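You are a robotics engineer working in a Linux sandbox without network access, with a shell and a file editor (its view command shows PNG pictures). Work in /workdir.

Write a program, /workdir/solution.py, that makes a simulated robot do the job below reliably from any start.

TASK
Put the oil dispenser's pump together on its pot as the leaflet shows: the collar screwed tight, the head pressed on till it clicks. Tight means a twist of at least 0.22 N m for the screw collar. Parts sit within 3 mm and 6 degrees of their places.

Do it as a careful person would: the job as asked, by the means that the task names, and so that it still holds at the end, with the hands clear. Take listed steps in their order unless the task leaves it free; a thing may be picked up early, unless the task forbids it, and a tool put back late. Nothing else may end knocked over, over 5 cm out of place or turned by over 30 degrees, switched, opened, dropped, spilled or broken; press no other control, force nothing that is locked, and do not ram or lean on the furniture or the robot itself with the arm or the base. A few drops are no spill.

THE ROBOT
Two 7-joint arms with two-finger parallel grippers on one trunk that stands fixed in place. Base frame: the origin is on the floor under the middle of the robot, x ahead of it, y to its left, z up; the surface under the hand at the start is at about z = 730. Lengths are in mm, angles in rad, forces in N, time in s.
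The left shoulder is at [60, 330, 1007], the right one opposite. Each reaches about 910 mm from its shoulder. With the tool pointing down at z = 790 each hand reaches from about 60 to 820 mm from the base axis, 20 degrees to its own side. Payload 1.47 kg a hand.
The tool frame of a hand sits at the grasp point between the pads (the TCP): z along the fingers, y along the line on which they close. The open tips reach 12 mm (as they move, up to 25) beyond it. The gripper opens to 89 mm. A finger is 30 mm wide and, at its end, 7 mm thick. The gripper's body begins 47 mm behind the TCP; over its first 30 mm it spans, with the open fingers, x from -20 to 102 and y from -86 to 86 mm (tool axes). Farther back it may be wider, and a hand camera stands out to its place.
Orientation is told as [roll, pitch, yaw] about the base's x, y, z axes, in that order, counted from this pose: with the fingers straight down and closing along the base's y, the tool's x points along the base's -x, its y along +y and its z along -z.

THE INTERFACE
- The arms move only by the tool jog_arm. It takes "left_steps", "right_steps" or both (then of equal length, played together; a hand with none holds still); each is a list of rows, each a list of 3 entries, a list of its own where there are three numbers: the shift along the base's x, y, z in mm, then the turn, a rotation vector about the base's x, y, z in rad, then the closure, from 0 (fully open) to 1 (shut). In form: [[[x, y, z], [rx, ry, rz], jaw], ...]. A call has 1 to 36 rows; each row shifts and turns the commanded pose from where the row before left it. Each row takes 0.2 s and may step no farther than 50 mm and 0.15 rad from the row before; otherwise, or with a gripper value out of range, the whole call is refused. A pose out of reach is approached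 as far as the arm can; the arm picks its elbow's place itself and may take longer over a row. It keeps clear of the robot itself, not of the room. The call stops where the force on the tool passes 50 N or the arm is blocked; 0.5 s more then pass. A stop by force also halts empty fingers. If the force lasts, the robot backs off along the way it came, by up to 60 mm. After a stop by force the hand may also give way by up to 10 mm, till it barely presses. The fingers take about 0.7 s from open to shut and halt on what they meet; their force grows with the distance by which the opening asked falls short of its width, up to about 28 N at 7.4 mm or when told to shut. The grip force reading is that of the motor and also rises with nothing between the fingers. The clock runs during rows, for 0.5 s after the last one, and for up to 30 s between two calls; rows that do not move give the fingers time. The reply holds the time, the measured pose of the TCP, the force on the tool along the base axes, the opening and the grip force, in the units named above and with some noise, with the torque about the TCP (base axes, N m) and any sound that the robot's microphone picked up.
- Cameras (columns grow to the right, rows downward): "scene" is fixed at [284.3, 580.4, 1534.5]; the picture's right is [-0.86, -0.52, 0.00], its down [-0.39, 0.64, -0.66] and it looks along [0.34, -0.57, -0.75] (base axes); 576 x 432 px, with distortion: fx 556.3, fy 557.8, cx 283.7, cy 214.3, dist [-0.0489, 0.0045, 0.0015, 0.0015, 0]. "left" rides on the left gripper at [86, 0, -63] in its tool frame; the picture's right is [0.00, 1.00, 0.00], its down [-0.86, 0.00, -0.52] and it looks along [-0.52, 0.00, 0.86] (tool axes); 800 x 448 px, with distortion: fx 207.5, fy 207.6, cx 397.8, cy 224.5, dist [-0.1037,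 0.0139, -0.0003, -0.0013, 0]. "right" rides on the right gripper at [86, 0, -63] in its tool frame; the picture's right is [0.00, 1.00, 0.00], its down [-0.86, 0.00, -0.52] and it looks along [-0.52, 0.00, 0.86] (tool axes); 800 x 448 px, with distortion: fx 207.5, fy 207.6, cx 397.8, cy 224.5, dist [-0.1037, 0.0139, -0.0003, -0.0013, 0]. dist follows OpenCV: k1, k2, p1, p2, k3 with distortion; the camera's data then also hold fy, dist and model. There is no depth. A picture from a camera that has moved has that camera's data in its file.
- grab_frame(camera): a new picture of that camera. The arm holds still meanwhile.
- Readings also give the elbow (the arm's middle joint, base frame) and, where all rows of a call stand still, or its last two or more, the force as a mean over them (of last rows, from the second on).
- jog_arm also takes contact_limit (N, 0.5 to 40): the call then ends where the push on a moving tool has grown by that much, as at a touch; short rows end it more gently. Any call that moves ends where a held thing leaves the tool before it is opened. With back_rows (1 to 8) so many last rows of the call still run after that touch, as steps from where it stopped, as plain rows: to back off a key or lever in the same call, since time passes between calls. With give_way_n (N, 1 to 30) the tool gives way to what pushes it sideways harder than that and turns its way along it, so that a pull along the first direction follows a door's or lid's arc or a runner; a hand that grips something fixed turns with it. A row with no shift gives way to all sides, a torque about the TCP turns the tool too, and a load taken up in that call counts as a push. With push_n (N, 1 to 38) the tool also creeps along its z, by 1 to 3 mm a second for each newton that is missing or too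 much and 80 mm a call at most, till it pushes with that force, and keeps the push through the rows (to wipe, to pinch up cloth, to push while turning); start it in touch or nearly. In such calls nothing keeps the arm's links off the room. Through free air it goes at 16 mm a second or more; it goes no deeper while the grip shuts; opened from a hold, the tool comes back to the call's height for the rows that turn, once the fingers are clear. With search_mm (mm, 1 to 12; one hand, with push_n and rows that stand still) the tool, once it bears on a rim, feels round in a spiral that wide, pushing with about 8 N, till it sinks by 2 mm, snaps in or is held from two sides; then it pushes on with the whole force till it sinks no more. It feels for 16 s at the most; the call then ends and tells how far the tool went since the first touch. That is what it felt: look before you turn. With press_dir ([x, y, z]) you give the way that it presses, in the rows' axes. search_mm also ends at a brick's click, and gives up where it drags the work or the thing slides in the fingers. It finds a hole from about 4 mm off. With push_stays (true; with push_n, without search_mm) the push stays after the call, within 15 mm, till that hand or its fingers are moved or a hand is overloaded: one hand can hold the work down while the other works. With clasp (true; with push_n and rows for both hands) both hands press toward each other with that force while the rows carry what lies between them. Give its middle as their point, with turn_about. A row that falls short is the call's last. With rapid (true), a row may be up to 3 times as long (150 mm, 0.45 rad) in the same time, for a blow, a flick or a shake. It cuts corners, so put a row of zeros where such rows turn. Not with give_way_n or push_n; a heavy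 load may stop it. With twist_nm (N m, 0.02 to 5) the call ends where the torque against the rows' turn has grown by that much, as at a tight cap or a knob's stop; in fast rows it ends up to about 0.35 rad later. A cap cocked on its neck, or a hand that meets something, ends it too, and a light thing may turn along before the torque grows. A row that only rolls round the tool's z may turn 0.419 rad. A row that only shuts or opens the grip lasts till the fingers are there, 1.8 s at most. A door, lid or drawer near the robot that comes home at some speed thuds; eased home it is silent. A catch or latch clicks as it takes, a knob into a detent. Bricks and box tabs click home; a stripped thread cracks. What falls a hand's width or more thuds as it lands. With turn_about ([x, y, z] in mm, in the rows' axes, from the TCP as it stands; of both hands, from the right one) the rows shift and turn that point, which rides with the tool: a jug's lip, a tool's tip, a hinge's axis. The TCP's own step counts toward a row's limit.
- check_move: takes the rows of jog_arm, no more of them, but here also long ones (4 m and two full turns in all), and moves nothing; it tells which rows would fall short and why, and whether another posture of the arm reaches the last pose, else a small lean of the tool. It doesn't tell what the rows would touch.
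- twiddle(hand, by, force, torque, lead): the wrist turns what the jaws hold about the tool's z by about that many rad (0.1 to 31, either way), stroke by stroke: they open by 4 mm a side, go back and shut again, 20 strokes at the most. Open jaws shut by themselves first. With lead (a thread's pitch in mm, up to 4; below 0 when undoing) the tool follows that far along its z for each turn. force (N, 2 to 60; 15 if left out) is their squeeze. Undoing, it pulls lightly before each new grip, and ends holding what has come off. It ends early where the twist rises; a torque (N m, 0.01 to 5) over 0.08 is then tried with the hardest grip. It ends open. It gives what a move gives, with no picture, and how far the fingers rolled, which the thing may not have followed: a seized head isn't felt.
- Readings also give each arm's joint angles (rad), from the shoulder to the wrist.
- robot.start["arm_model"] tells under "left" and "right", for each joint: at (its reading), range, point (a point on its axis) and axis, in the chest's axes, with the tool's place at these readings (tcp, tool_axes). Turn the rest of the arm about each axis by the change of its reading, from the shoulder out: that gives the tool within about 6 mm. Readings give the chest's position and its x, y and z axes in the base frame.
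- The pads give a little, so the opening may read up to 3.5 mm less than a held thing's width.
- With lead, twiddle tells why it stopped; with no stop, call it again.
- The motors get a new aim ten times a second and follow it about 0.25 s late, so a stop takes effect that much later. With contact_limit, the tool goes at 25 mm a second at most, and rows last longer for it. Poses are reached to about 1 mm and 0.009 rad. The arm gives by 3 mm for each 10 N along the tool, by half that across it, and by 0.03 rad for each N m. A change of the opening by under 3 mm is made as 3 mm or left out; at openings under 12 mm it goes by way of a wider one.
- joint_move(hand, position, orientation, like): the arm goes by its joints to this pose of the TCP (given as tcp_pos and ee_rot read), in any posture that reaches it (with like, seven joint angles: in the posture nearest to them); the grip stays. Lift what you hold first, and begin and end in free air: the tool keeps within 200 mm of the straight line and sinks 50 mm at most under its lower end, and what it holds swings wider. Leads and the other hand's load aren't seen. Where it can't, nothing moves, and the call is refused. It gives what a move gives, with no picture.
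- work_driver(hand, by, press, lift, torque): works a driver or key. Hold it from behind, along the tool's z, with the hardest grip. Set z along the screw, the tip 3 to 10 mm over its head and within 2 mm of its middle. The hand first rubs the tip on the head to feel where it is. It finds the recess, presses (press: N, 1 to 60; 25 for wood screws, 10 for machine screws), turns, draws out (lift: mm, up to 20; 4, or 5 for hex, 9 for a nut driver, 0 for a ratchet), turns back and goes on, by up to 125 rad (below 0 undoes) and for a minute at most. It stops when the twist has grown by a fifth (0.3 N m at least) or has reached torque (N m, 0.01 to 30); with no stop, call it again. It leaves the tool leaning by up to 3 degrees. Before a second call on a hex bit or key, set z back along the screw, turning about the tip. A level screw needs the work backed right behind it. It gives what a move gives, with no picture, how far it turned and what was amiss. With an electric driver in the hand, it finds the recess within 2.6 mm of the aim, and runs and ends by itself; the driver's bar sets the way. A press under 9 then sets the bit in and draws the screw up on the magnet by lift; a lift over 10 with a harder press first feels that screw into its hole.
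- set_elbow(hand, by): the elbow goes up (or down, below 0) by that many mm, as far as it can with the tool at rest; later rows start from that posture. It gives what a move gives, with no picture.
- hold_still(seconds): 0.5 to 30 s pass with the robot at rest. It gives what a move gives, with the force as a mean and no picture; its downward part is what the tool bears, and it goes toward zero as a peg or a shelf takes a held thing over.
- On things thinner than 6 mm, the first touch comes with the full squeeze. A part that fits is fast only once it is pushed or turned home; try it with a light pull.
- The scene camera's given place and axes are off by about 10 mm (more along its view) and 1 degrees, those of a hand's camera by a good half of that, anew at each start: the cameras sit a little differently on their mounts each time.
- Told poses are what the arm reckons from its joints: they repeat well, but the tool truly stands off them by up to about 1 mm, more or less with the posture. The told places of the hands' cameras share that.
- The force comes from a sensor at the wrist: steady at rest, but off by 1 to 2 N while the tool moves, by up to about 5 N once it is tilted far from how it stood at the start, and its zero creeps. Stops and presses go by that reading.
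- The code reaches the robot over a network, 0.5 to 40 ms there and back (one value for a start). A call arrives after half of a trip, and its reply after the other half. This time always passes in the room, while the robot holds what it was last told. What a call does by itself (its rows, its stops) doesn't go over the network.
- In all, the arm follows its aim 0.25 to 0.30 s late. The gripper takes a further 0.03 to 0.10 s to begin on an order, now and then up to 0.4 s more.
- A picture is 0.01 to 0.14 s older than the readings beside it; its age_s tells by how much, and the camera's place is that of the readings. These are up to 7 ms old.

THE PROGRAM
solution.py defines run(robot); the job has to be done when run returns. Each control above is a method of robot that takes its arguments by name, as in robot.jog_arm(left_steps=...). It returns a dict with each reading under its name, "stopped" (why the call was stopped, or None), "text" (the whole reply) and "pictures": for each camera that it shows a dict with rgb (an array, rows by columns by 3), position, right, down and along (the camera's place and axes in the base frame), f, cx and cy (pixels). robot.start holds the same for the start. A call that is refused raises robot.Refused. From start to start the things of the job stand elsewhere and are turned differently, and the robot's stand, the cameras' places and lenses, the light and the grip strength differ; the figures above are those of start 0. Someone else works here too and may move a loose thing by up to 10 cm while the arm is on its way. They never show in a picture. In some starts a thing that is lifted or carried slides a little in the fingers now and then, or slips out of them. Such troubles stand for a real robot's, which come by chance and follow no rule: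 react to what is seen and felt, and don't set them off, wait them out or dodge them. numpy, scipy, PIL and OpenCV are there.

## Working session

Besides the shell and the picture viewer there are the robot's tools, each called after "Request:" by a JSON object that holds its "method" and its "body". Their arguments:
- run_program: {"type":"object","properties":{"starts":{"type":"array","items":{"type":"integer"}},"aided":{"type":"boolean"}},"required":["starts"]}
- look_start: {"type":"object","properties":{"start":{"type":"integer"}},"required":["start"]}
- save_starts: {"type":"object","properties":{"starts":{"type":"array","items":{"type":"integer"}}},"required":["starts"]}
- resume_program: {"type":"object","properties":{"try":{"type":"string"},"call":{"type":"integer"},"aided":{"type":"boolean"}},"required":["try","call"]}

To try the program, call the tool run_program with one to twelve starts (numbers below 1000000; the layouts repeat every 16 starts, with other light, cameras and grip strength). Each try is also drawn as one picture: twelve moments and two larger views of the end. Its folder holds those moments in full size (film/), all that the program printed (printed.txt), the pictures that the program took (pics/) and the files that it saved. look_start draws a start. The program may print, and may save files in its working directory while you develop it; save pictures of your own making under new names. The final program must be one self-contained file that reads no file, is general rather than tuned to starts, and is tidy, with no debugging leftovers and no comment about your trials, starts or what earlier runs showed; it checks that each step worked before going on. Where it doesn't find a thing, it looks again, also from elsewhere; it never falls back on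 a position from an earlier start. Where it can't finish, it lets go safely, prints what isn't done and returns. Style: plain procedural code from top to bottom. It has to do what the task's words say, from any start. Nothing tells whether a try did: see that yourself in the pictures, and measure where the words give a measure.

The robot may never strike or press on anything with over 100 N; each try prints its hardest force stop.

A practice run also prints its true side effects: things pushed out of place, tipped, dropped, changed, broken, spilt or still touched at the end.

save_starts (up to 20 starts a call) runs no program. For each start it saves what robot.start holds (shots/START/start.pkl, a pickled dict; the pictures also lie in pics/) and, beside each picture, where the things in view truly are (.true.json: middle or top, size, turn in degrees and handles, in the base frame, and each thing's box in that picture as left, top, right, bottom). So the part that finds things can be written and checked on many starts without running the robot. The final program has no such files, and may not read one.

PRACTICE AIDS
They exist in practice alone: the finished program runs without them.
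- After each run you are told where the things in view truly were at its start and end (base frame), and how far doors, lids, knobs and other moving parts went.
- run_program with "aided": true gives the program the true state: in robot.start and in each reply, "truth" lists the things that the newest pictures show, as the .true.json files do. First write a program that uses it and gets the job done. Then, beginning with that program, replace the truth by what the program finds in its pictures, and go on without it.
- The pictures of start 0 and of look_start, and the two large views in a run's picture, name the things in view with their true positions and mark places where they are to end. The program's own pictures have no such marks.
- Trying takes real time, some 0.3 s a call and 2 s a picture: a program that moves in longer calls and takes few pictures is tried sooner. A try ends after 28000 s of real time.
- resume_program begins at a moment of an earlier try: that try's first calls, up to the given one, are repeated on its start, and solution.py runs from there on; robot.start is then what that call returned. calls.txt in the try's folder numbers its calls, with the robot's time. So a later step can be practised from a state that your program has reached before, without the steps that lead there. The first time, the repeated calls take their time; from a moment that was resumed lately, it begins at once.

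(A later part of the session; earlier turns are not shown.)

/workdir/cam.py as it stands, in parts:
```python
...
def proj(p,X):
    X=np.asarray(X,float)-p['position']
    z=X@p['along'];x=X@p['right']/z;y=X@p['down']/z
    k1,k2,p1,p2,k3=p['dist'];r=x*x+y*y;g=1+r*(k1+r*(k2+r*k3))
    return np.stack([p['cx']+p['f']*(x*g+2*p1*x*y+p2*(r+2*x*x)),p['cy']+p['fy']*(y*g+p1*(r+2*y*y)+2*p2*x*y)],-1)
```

View /workdir/pics/m.png

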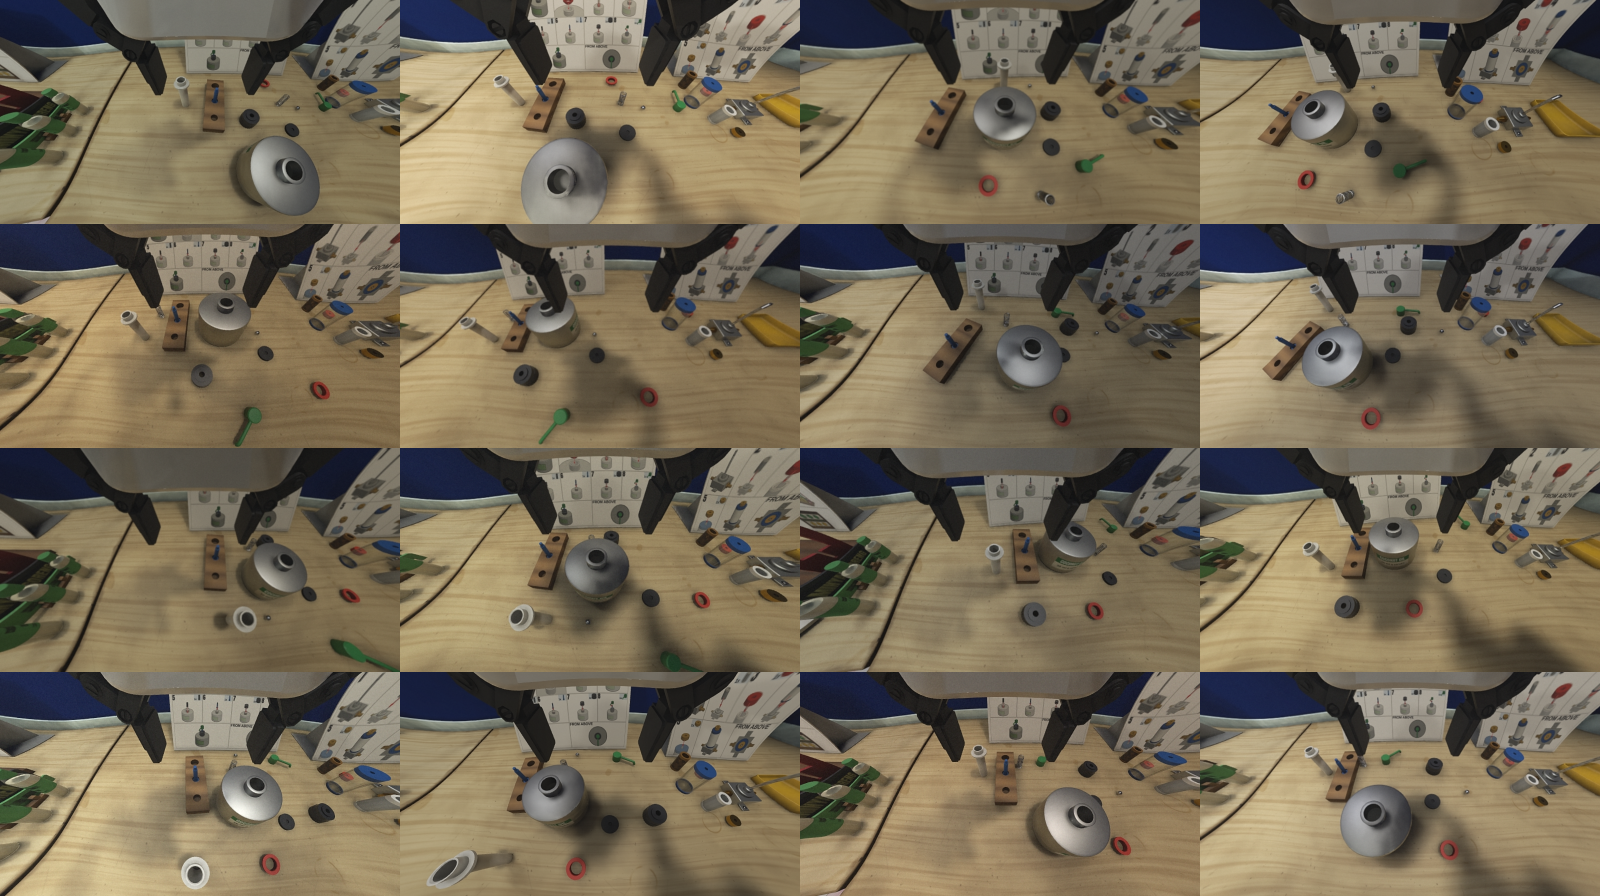

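```bash
cd /workdir && ls && cat motion.py
```

```text
__pycache__
cam.py
data
dev.py
kin.py
lg.sh
motion.py
pics
rect.py
runs
shots
solution.py
start0
tab.py
import cv2
import numpy as np
from scipy import ndimage
from scipy.optimize import least_squares
from scipy.spatial.transform import Rotation

SIDE = {"left": 1, "right": -1}
FULL_OPEN = 88.8
TOOL_DOWN = np.diag([-1.0, 1.0, -1.0])
UP = np.array([0.0, 0.0, 1.0])
STATE = {}


def unit(angle):
    return np.array([np.cos(angle), np.sin(angle), 0.0])


def wrap(angle):
    return (angle + np.pi) % (2 * np.pi) - np.pi


def shoulder(hand):
    return np.array([60.0, 330.0 * SIDE[hand], 1007.0])


def bearing(hand, point):
    away = np.asarray(point) - shoulder(hand)
    return np.arctan2(away[..., 1], away[..., 0])


def tool_axes(yaw, lean):
    return Rotation.from_euler("yz", [-lean, yaw]).as_matrix() @ TOOL_DOWN


def tip_reach(width):
    return np.sqrt(55.0 ** 2 - ((width - 17.0) / 2) ** 2) - 29.6


def stretch(hand, point, yaw, lean):
    along = tool_axes(yaw, lean)[:, 2]
    span = np.asarray(point) - 247.0 * along - shoulder(hand)
    rise = span @ along
    return np.hypot(rise, np.sqrt(span @ span - rise ** 2) - 76.0)


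def reading(hand, name):
    return np.array(STATE["reply"][hand + "_" + name])


def tool_frame(hand):
    turn = Rotation.from_euler("xyz", reading(hand, "ee_rot")).as_matrix()
    return reading(hand, "tcp_pos"), turn @ TOOL_DOWN


def tool_pose(hand):
    point, axes = tool_frame(hand)
    yaw = np.arctan2(-axes[0, 1], axes[1, 1])
    wound = bearing(hand, point) + SIDE[hand] * (reading(hand, "joint angles")[6] + np.pi)
    return point, wound + wrap(yaw - wound), np.arctan2(axes[:, 2] @ unit(yaw), -axes[2, 2])


def jog(hand, rows, **options):
    closure = STATE["closure"][hand]
    steps = [[[float(v) for v in shift], [float(v) for v in turn], closure] for shift, turn in rows]
    STATE["reply"] = STATE["robot"].jog_arm(**{hand + "_steps": steps}, **options)
    return STATE["reply"]


STILL = (np.zeros(3), np.zeros(3))


def set_jaws(hand, width):
    STATE["closure"][hand] = float(np.clip(1 - width / FULL_OPEN, 0, 1))
    jog(hand, [STILL])


def move(hand, point, yaw, lean=0.0, step=35.0, **options):
    start, yaw0, lean0 = tool_pose(hand)
    point = np.asarray(point, float)
    twist0, twist1 = yaw0 - bearing(hand, start), yaw - bearing(hand, point)
    turn = abs(twist1 - twist0) + abs(yaw - yaw0 - twist1 + twist0) + abs(lean - lean0)
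    count = int(max(1, np.ceil(np.linalg.norm(point - start) / step), np.ceil(turn / 0.12)))
    rows, last, last_axes = [], start, tool_frame(hand)[1]
    for share in np.arange(1, count + 1) / count:
        here = start + share * (point - start)
        axes = tool_axes(bearing(hand, here) + twist0 + share * (twist1 - twist0), lean0 + share * (lean - lean0))
        rows.append((here - last, Rotation.from_matrix(axes @ last_axes.T).as_rotvec()))
        last, last_axes = here, axes
    rows += [STILL, STILL]
    for first in range(0, len(rows), 36):
        reply = jog(hand, rows[first:first + 36], **options)
        if reply["stopped"] or "out of reach" in reply["text"]:
            return False
    return True


def snap(hand):
    STATE["frame"] = STATE["robot"].grab_frame(camera=hand)
    picture = dict(STATE["frame"]["pictures"][hand])
    picture["hand"] = hand
    picture["tcp"], picture["axes"] = tool_frame(hand)
    picture["opening"] = float(reading(hand, "opening"))
    return picture
```

```bash
cd /workdir && cat solution.py && cat dev.py && cat cam.py && ls data runs shots
```

```text
import sys; sys.path.insert(0,'/workdir')
from motion import *
import pickle
def run(robot):
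    STATE.update(robot=robot,reply=robot.start,closure={'left':0.,'right':0.})
    T={}; out={'survey':[],'calib':[],'close':[]}
    def upd():
        for t in STATE.get('frame',robot.start).get('truth',[]): T[t['name']]=t
    def shot(h,k,**kw):
        p=snap(h); upd(); p.update(kw); p['T']=dict(T); out[k].append(p)
    def mv(h,p,tw,lean=0):
        if not move(h,p,bearing(h,p)+SIDE[h]*tw,lean): print('short',h,p,tw,STATE['reply']['stopped'])
    upd()
    for h in SIDE: mv(h,[330,SIDE[h]*380,1050],0.4)
    for h in SIDE:
        s=SIDE[h]
        for x,y in [(400,300),(530,300),(660,300),(660,100),(530,100),(400,100)]:
            p=[x,s*y,945]; mv(h,p,max(0.25,-s*bearing(h,p))); shot(h,'survey')
        P=np.array(T['dispenser pot']['centre'])*[1,1,0]; a=bearing(h,P)
        for tw,z,r,l in [(0.4,960,-70,60),(0.4,900,-30,-50),(1.7,900,-30,0),(1.7,980,-70,40),(3.1,980,-70,-50),(3.1,900,-30,0),(4.6,900,-30,0),(4.6,980,-70,-40)]:
            mv(h,P+r*unit(a)+l*unit(a+np.pi/2)+z*UP,tw); shot(h,'calib')
        mv(h,[450,s*100,960],0.5)
        for n in ['neck seal','pump barrel','valve ball','pump spring','pump plunger','screw collar','pump head']:
            if n not in T: continue
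            c=np.array(T[n]['centre'])*[1,1,0]
            if s*c[1]<0: continue
            a=bearing(h,c); z=max(T[n]['foot_top_z'][1]+70,872)
            for l in (-45,45):
                p=c+l*unit(a+np.pi/2)+z*UP
                while stretch(h,p,a+s*0.3,0)>632: p=p-5*unit(a)
                mv(h,p,0.3); shot(h,'close',part=n)
        mv(h,[450,s*200,1000],0.4); mv(h,[330,s*380,1050],0.4)
    pickle.dump(out,open('data.pkl','wb'))
import numpy as np, pickle, json
from scipy.spatial.transform import Rotation as Rot
from PIL import Image
R0=np.diag([-1.,1,-1])
S={}
def init(robot):
    S['robot']=robot; S['r']=robot.start; S['T']={}; S['jaw']={'left':0,'right':0}; upd(robot.start)
def upd(r):
    if 'left_tcp_pos' in r: S['r']=r
    for t in r.get('truth',[]) if not isinstance(r.get('truth'),dict) else r['truth'].get('things',[]):
        S['T'][t['name']]=t
    return r
def brief(h,tag=''):
    r=S['r']
    extra=[l for l in r['text'].split('\n') if not l.startswith(('left_','right_','chest','t:','left joints','right joints','taken','truth'))]
    log(tag,'t',r['t'],h,r[h+'_tcp_pos'],r[h+'_ee_rot'],'F',r[h+'_contact_force'],'T',r[h+'_ft_torque'],'op',r[h+'_opening'],r[h+'_finger_force'],'q7',r[h+'_joint angles'][6],extra or '')
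def pose(h):
    r=S['r']; return np.array(r[h+'_tcp_pos']), Rot.from_euler('xyz',r[h+'_ee_rot'])
def rows(h,rw,tag='',**k):
    r=S['robot'].jog_arm(**{h+'_steps':rw},**k); upd(r); brief(h,tag); return r
def go(h,p,e,jaw=None,step=40,tag='go',rest=1,**k):
    if jaw is None: jaw=S['jaw'][h]
    S['jaw'][h]=jaw
    p0,R=pose(h); d=np.array(p,float)-p0
    Rt=e if isinstance(e,Rot) else Rot.from_euler('xyz',e)
    rv=(Rt*R.inv()).as_rotvec()
    n=int(max(1,np.ceil(np.linalg.norm(d)/step),np.ceil(np.linalg.norm(rv)/0.14)))
    n=min(n,36-rest)
    return rows(h,[[list(d/n),list(rv/n),jaw]]*n+[[[0,0,0],[0,0,0],jaw]]*rest,tag,**k)
def rel(h,d,rv=(0,0,0),jaw=None,n=1,tag='rel',rest=0,**k):
    if jaw is None: jaw=S['jaw'][h]
    S['jaw'][h]=jaw
    return rows(h,[[list(np.array(d,float)/n),list(np.array(rv,float)/n),jaw]]*n+[[[0,0,0],[0,0,0],jaw]]*rest,tag,**k)
def snap(h,name):
    r=S['robot'].grab_frame(camera=h); upd(r); p=r['pictures'][h]
    Image.fromarray(p['rgb']).save(name+'.png')
    pickle.dump({'pic':p,'r':{k:v for k,v in r.items() if k!='pictures'},'T':S['T']},open(name+'.pkl','wb'))
    return p
def view(h,target,dist,yaw,pitch,name):
    R=Rot.from_euler('z',yaw)*Rot.from_euler('y',pitch)
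    M=R.as_matrix()@R0
    cam=np.array(target,float)-dist*(M@np.array([-0.52,0,0.854]))
    go(h,cam-M@np.array([86,0,-63.]),R,tag=name)
    return snap(h,name)
def log(*a):
    with open('log.txt','a') as f: print(*a,file=f)
def J(w): return float(np.clip(1-w/88.8,0,1))
def tr(*names):
    for n in names:
        t=S['T'][n]; log('   TRUE',n,t['centre'],t['yaw'],t['tilt'],t['foot_top_z'])
def at(h,p,e,jaw=None,**k):
    go(h,p,e,jaw,rest=2,**k)
    for i in range(2):
        if np.linalg.norm(pose(h)[0]-p)>0.5: go(h,p,e,rest=2,tag='fix')
def tip(w): return 25.4-55+np.sqrt(55**2-((w-17)/2)**2)
def pick(h,name,w,ztip,yaw=0,off=0,up=900,close=1,pre=16):
    def cen():
        t=S['T'][name];c=np.array(t['centre']);a=np.radians(t['yaw']);return c+off*np.array([-np.sin(a),np.cos(a),0])
    z=ztip+tip(w); e=[0,0,yaw]
    for k in range(3):
        c=cen();p=pose(h)[0]
        go(h,[c[0],c[1],max(p[2],up)],e,J(w+pre)); snap(h,'tmp'); tr(name)
        if np.linalg.norm(cen()-c)>1: continue
        at(h,[c[0],c[1],z+30],e); snap(h,'tmp'); tr(name)
        if np.linalg.norm(cen()-c)>1: continue
        at(h,[c[0],c[1],z],e,step=10); snap(h,name[-4:].strip()+'_pre'); tr(name)
        if np.linalg.norm(cen()-c)<1: break
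        rel(h,[0,0,50],n=2)
    rel(h,[0,0,0],jaw=close,tag='GRIP '+name)
    go(h,[c[0],c[1],up],e,step=20); snap(h,name[-4:].strip()+'_held'); tr(name)
def montage(files,out,box=(300,60,500,260),s=2,cols=4):
    import cv2
    ims=[cv2.resize(np.array(Image.open(f))[::-1,::-1][box[1]:box[3],box[0]:box[2]],None,fx=s,fy=s,interpolation=cv2.INTER_CUBIC) for f in files]
    while len(ims)%cols: ims.append(ims[0]*0)
    Image.fromarray(np.vstack([np.hstack(ims[i:i+cols]) for i in range(0,len(ims),cols)])).save(out)
import numpy as np,cv2,pickle
def proj(p,X):
    X=np.asarray(X,float)-p['position']
    z=X@p['along'];x=X@p['right']/z;y=X@p['down']/z
    k1,k2,p1,p2,k3=p['dist'];r=x*x+y*y;g=1+r*(k1+r*(k2+r*k3))
    return np.stack([p['cx']+p['f']*(x*g+2*p1*x*y+p2*(r+2*x*x)),p['cy']+p['fy']*(y*g+p1*(r+2*y*y)+2*p2*x*y)],-1)
data:
16.pkl
19.pkl
22.pkl
23.pkl
25.pkl
28.pkl
29.pkl
4.pkl

runs:
002_start1
003_start11
004_start11
005_start1
005_start8
005_start9
006_start1
007_start1
008_start1
009_start1
010_start1
011_start1
012_start1
013_start1
014_start1
015_start16
015_start19
015_start22
015_start23
015_start25
015_start28
015_start29
015_start4
016_start4
017_start16
017_start19
017_start22
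017_start23
017_start25
017_start28
017_start29

shots:
0
1
10
11
12
13
14
15
2
3
4
5
6
7
8
9
```

```bash
cd /workdir && cat > /tmp/v1.py <<'E'
import pickle,numpy as np
from PIL import Image
d=pickle.load(open('data/4.pkl','rb'))
ims=[p['rgb'][::-1,::-1] for p in d['survey'][1:5]+d['calib'][:2]]
Image.fromarray(np.vstack([np.hstack(ims[i:i+2]) for i in (0,2,4)])).save('/tmp/a.png')
for k,t in d['close'][-1]['T'].items(): print(k,t['centre'],t['size'],t['yaw'],t['foot_top_z'])
E
python3 /tmp/v1.py
```

```text
dispenser pot [438.0, -51.0, 784.0] [136.0, 136.0, 108.0] 105.0 [730.0, 838.0]
neck seal [740.0, -147.0, 736.0] [42.0, 42.0, 12.0] -71.0 [730.0, 742.0]
pump barrel [641.0, 153.0, 785.0] [40.0, 40.0, 111.0] 55.0 [730.0, 841.0]
valve ball [625.0, -239.0, 737.0] [14.0, 14.0, 14.0] 94.0 [730.0, 744.0]
pump spring [644.0, -171.0, 755.0] [18.0, 18.0, 50.0] -68.0 [730.0, 780.0]
pump plunger [640.0, 60.0, 773.0] [19.0, 19.0, 75.0] -96.0 [736.0, 811.0]
screw collar [581.0, -41.0, 748.0] [52.0, 52.0, 36.0] -83.0 [730.0, 766.0]
pump head [656.0, -362.0, 743.0] [30.0, 84.0, 26.0] 86.0 [730.0, 756.0]
drying block [640.0, 60.0, 743.0] [60.0, 190.0, 26.0] -96.0 [730.0, 756.0]
ball rest [546.0, -180.0, 734.0] [44.0, 44.0, 8.0] 90.0 [730.0, 738.0]
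small coconut oil bottle [536.0, 537.0, 788.0] [38.0, 38.0, 116.0] -90.0 [730.0, 846.0]
green price rail [556.0, 608.0, 756.0] [226.0, 6.0, 28.0] 0.0 [742.0, 770.0]
new mesh [586.0, -480.0, 761.0] [36.0, 36.0, 62.0] 90.0 [730.0, 792.0]
thumb nut [536.0, -540.0, 738.0] [32.0, 32.0, 16.0] 90.0 [730.0, 746.0]
strainer cover [656.0, -430.0, 777.0] [56.0, 56.0, 94.0] 90.0 [730.0, 823.0]
sign board [556.0, 650.0, 769.0] [226.0, 6.0, 55.0] 0.0 [742.0, 797.0]
leaflet [895.0, -47.0, 863.0] [420.0, 193.0, 265.0] -90.0 [730.0, 995.0]
clogged mesh [736.0, -430.0, 761.0] [36.0, 36.0, 62.0] 90.0 [730.0, 792.0]
mesh retainer [706.0, -520.0, 737.0] [38.0, 38.0, 14.0] 90.0 [730.0, 744.0]
```

View /tmp/a.png

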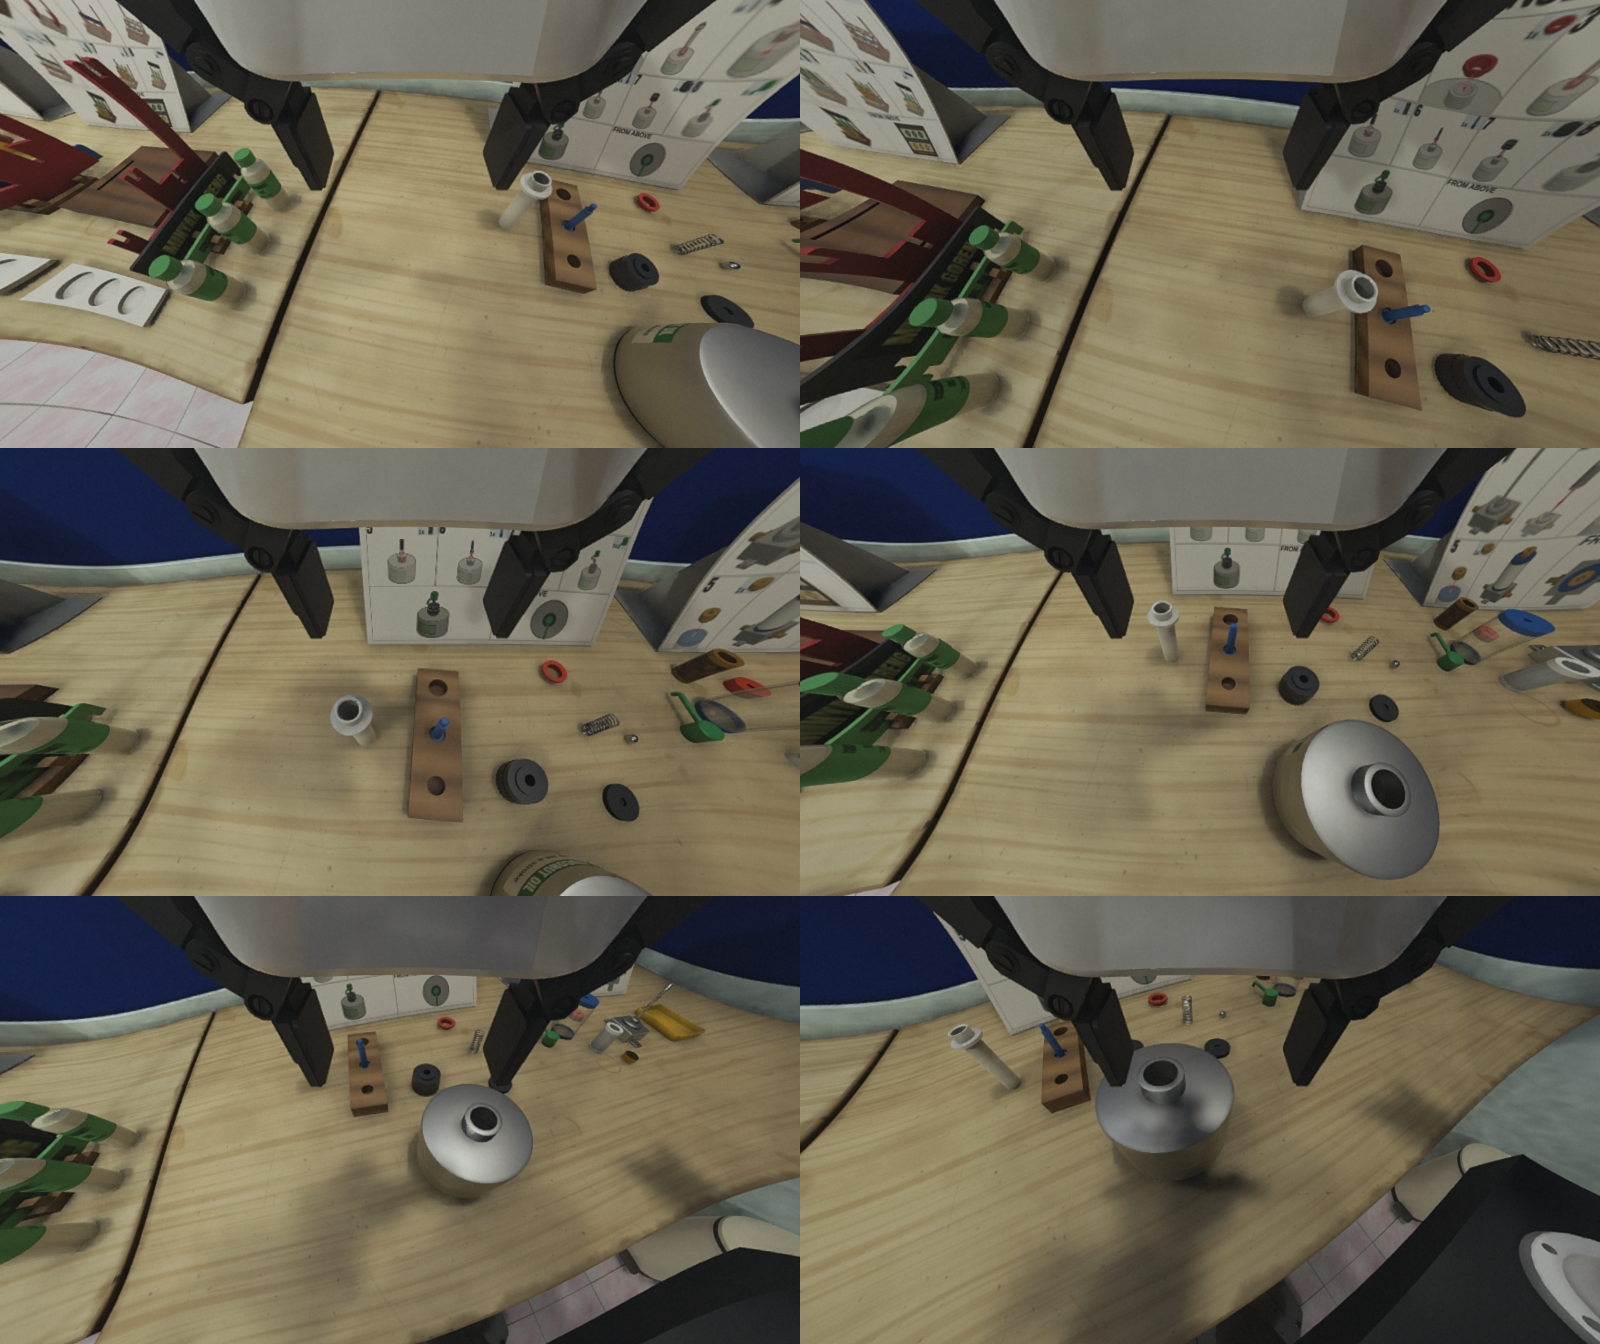

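```bash
cd /workdir && cat > /tmp/v2.py <<'E'
import pickle,numpy as np,cv2,sys
sys.path.insert(0,'/workdir')
from cam import proj
from PIL import Image
ims=[]
for s,k in [(4,1),(16,2),(19,5),(22,9),(23,6),(25,14),(28,3),(29,1)]:
    d=pickle.load(open(f'data/{s}.pkl','rb'));p=d['calib'][k]
    c=np.array(p['T']['dispenser pot']['centre']);c[2]=810
    u=proj(p,c).astype(int)
    im=cv2.getRectSubPix(p['rgb'],(200,200),(float(u[0]),float(u[1])))[::-1,::-1]
    ims.append(cv2.resize(im,None,fx=2.4,fy=2.4,interpolation=cv2.INTER_CUBIC))
Image.fromarray(np.vstack([np.hstack(ims[i:i+4]) for i in (0,4)])).save('/tmp/a.png')
E
python3 /tmp/v2.py
```

```text
(no output)
```

View /tmp/a.png

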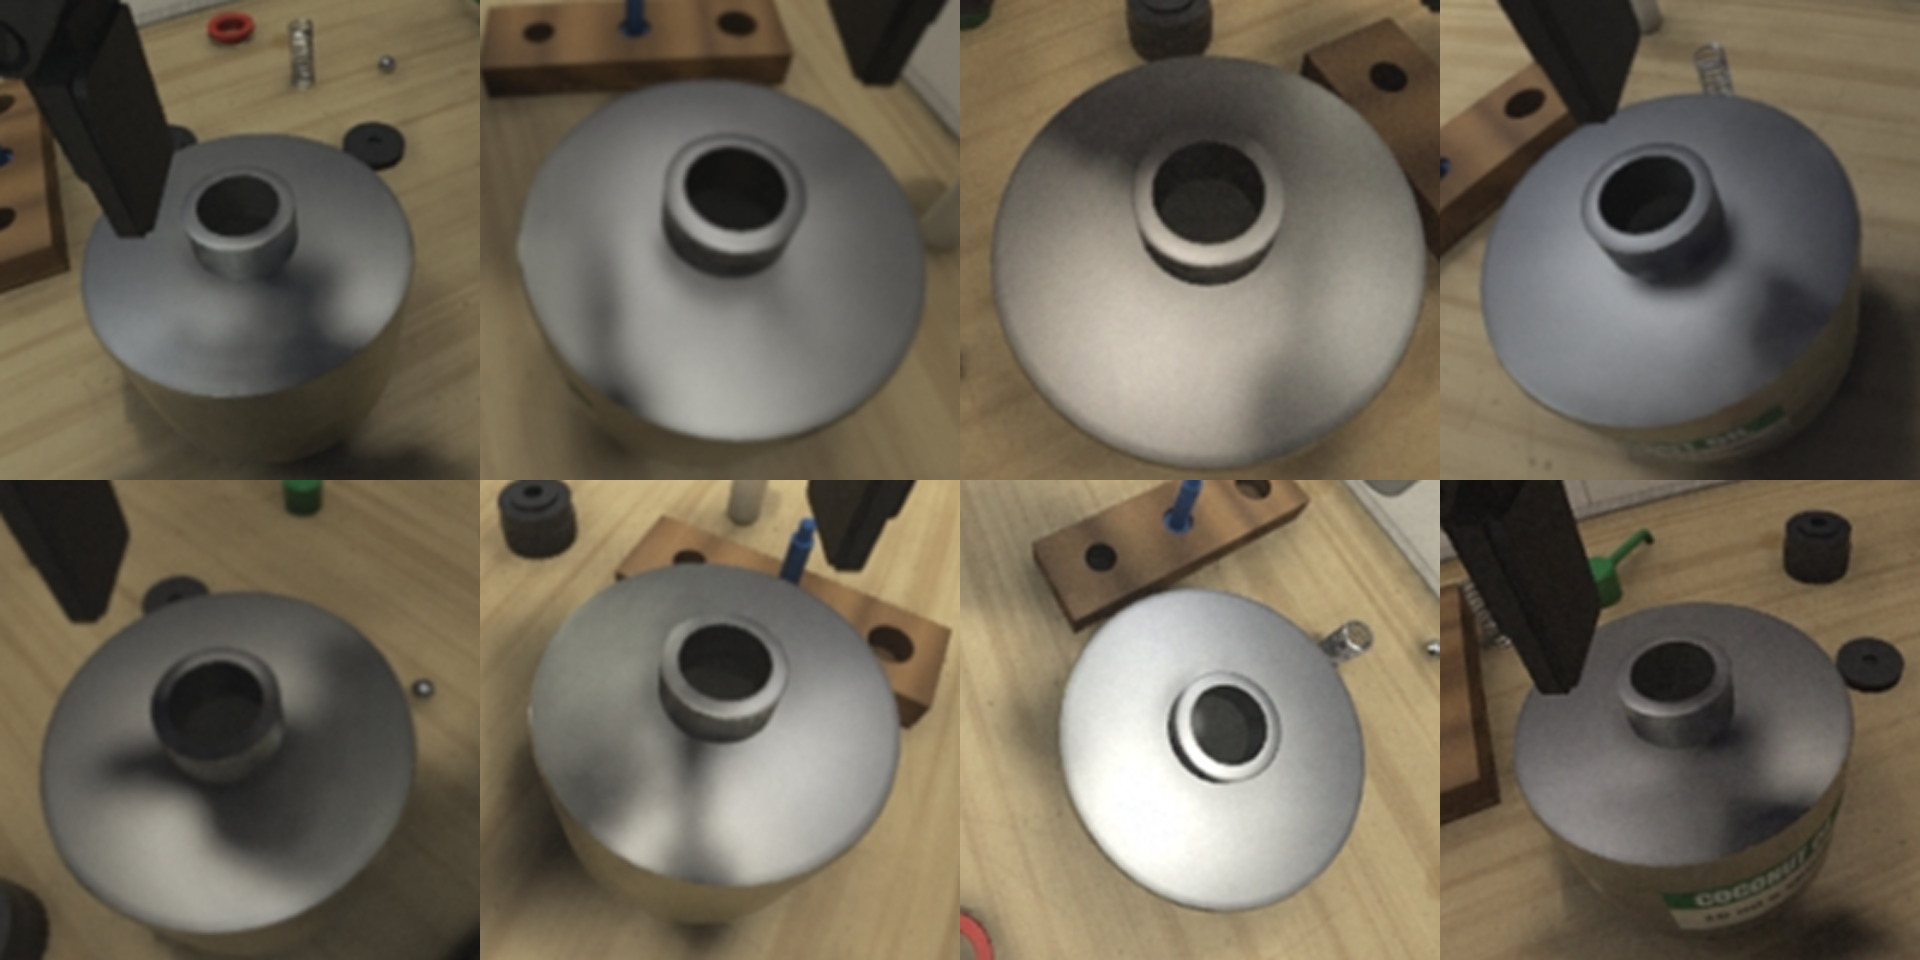

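```bash
cd /workdir && cat > /tmp/v3.py <<'E'
import pickle,numpy as np,cv2,sys
sys.path.insert(0,'/workdir')
from cam import proj
from PIL import Image
names=['neck seal','pump barrel','valve ball','pump spring','pump plunger','screw collar','pump head']
rows=[]
for s in [16,19,23,28,29]:
    d=pickle.load(open(f'data/{s}.pkl','rb'));ims=[]
    for n in names:
        ps=[p for p in d['close'] if p['part']==n]
        if not ps: ims.append(np.zeros((280,280,3),np.uint8));continue
        p=ps[0];c=np.array(p['T'][n]['centre'])
        u=proj(p,c);w={'pump barrel':112,'pump head':112,'valve ball':56}.get(n,80)
        im=cv2.getRectSubPix(p['rgb'],(w,w),(float(u[0]),float(u[1])))[::-1,::-1]
        ims.append(cv2.resize(im,(280,280),interpolation=cv2.INTER_CUBIC))
    rows.append(np.hstack(ims))
Image.fromarray(np.vstack(rows)).save('/tmp/a.png')
E
python3 /tmp/v3.py
```

```text
(no output)
```

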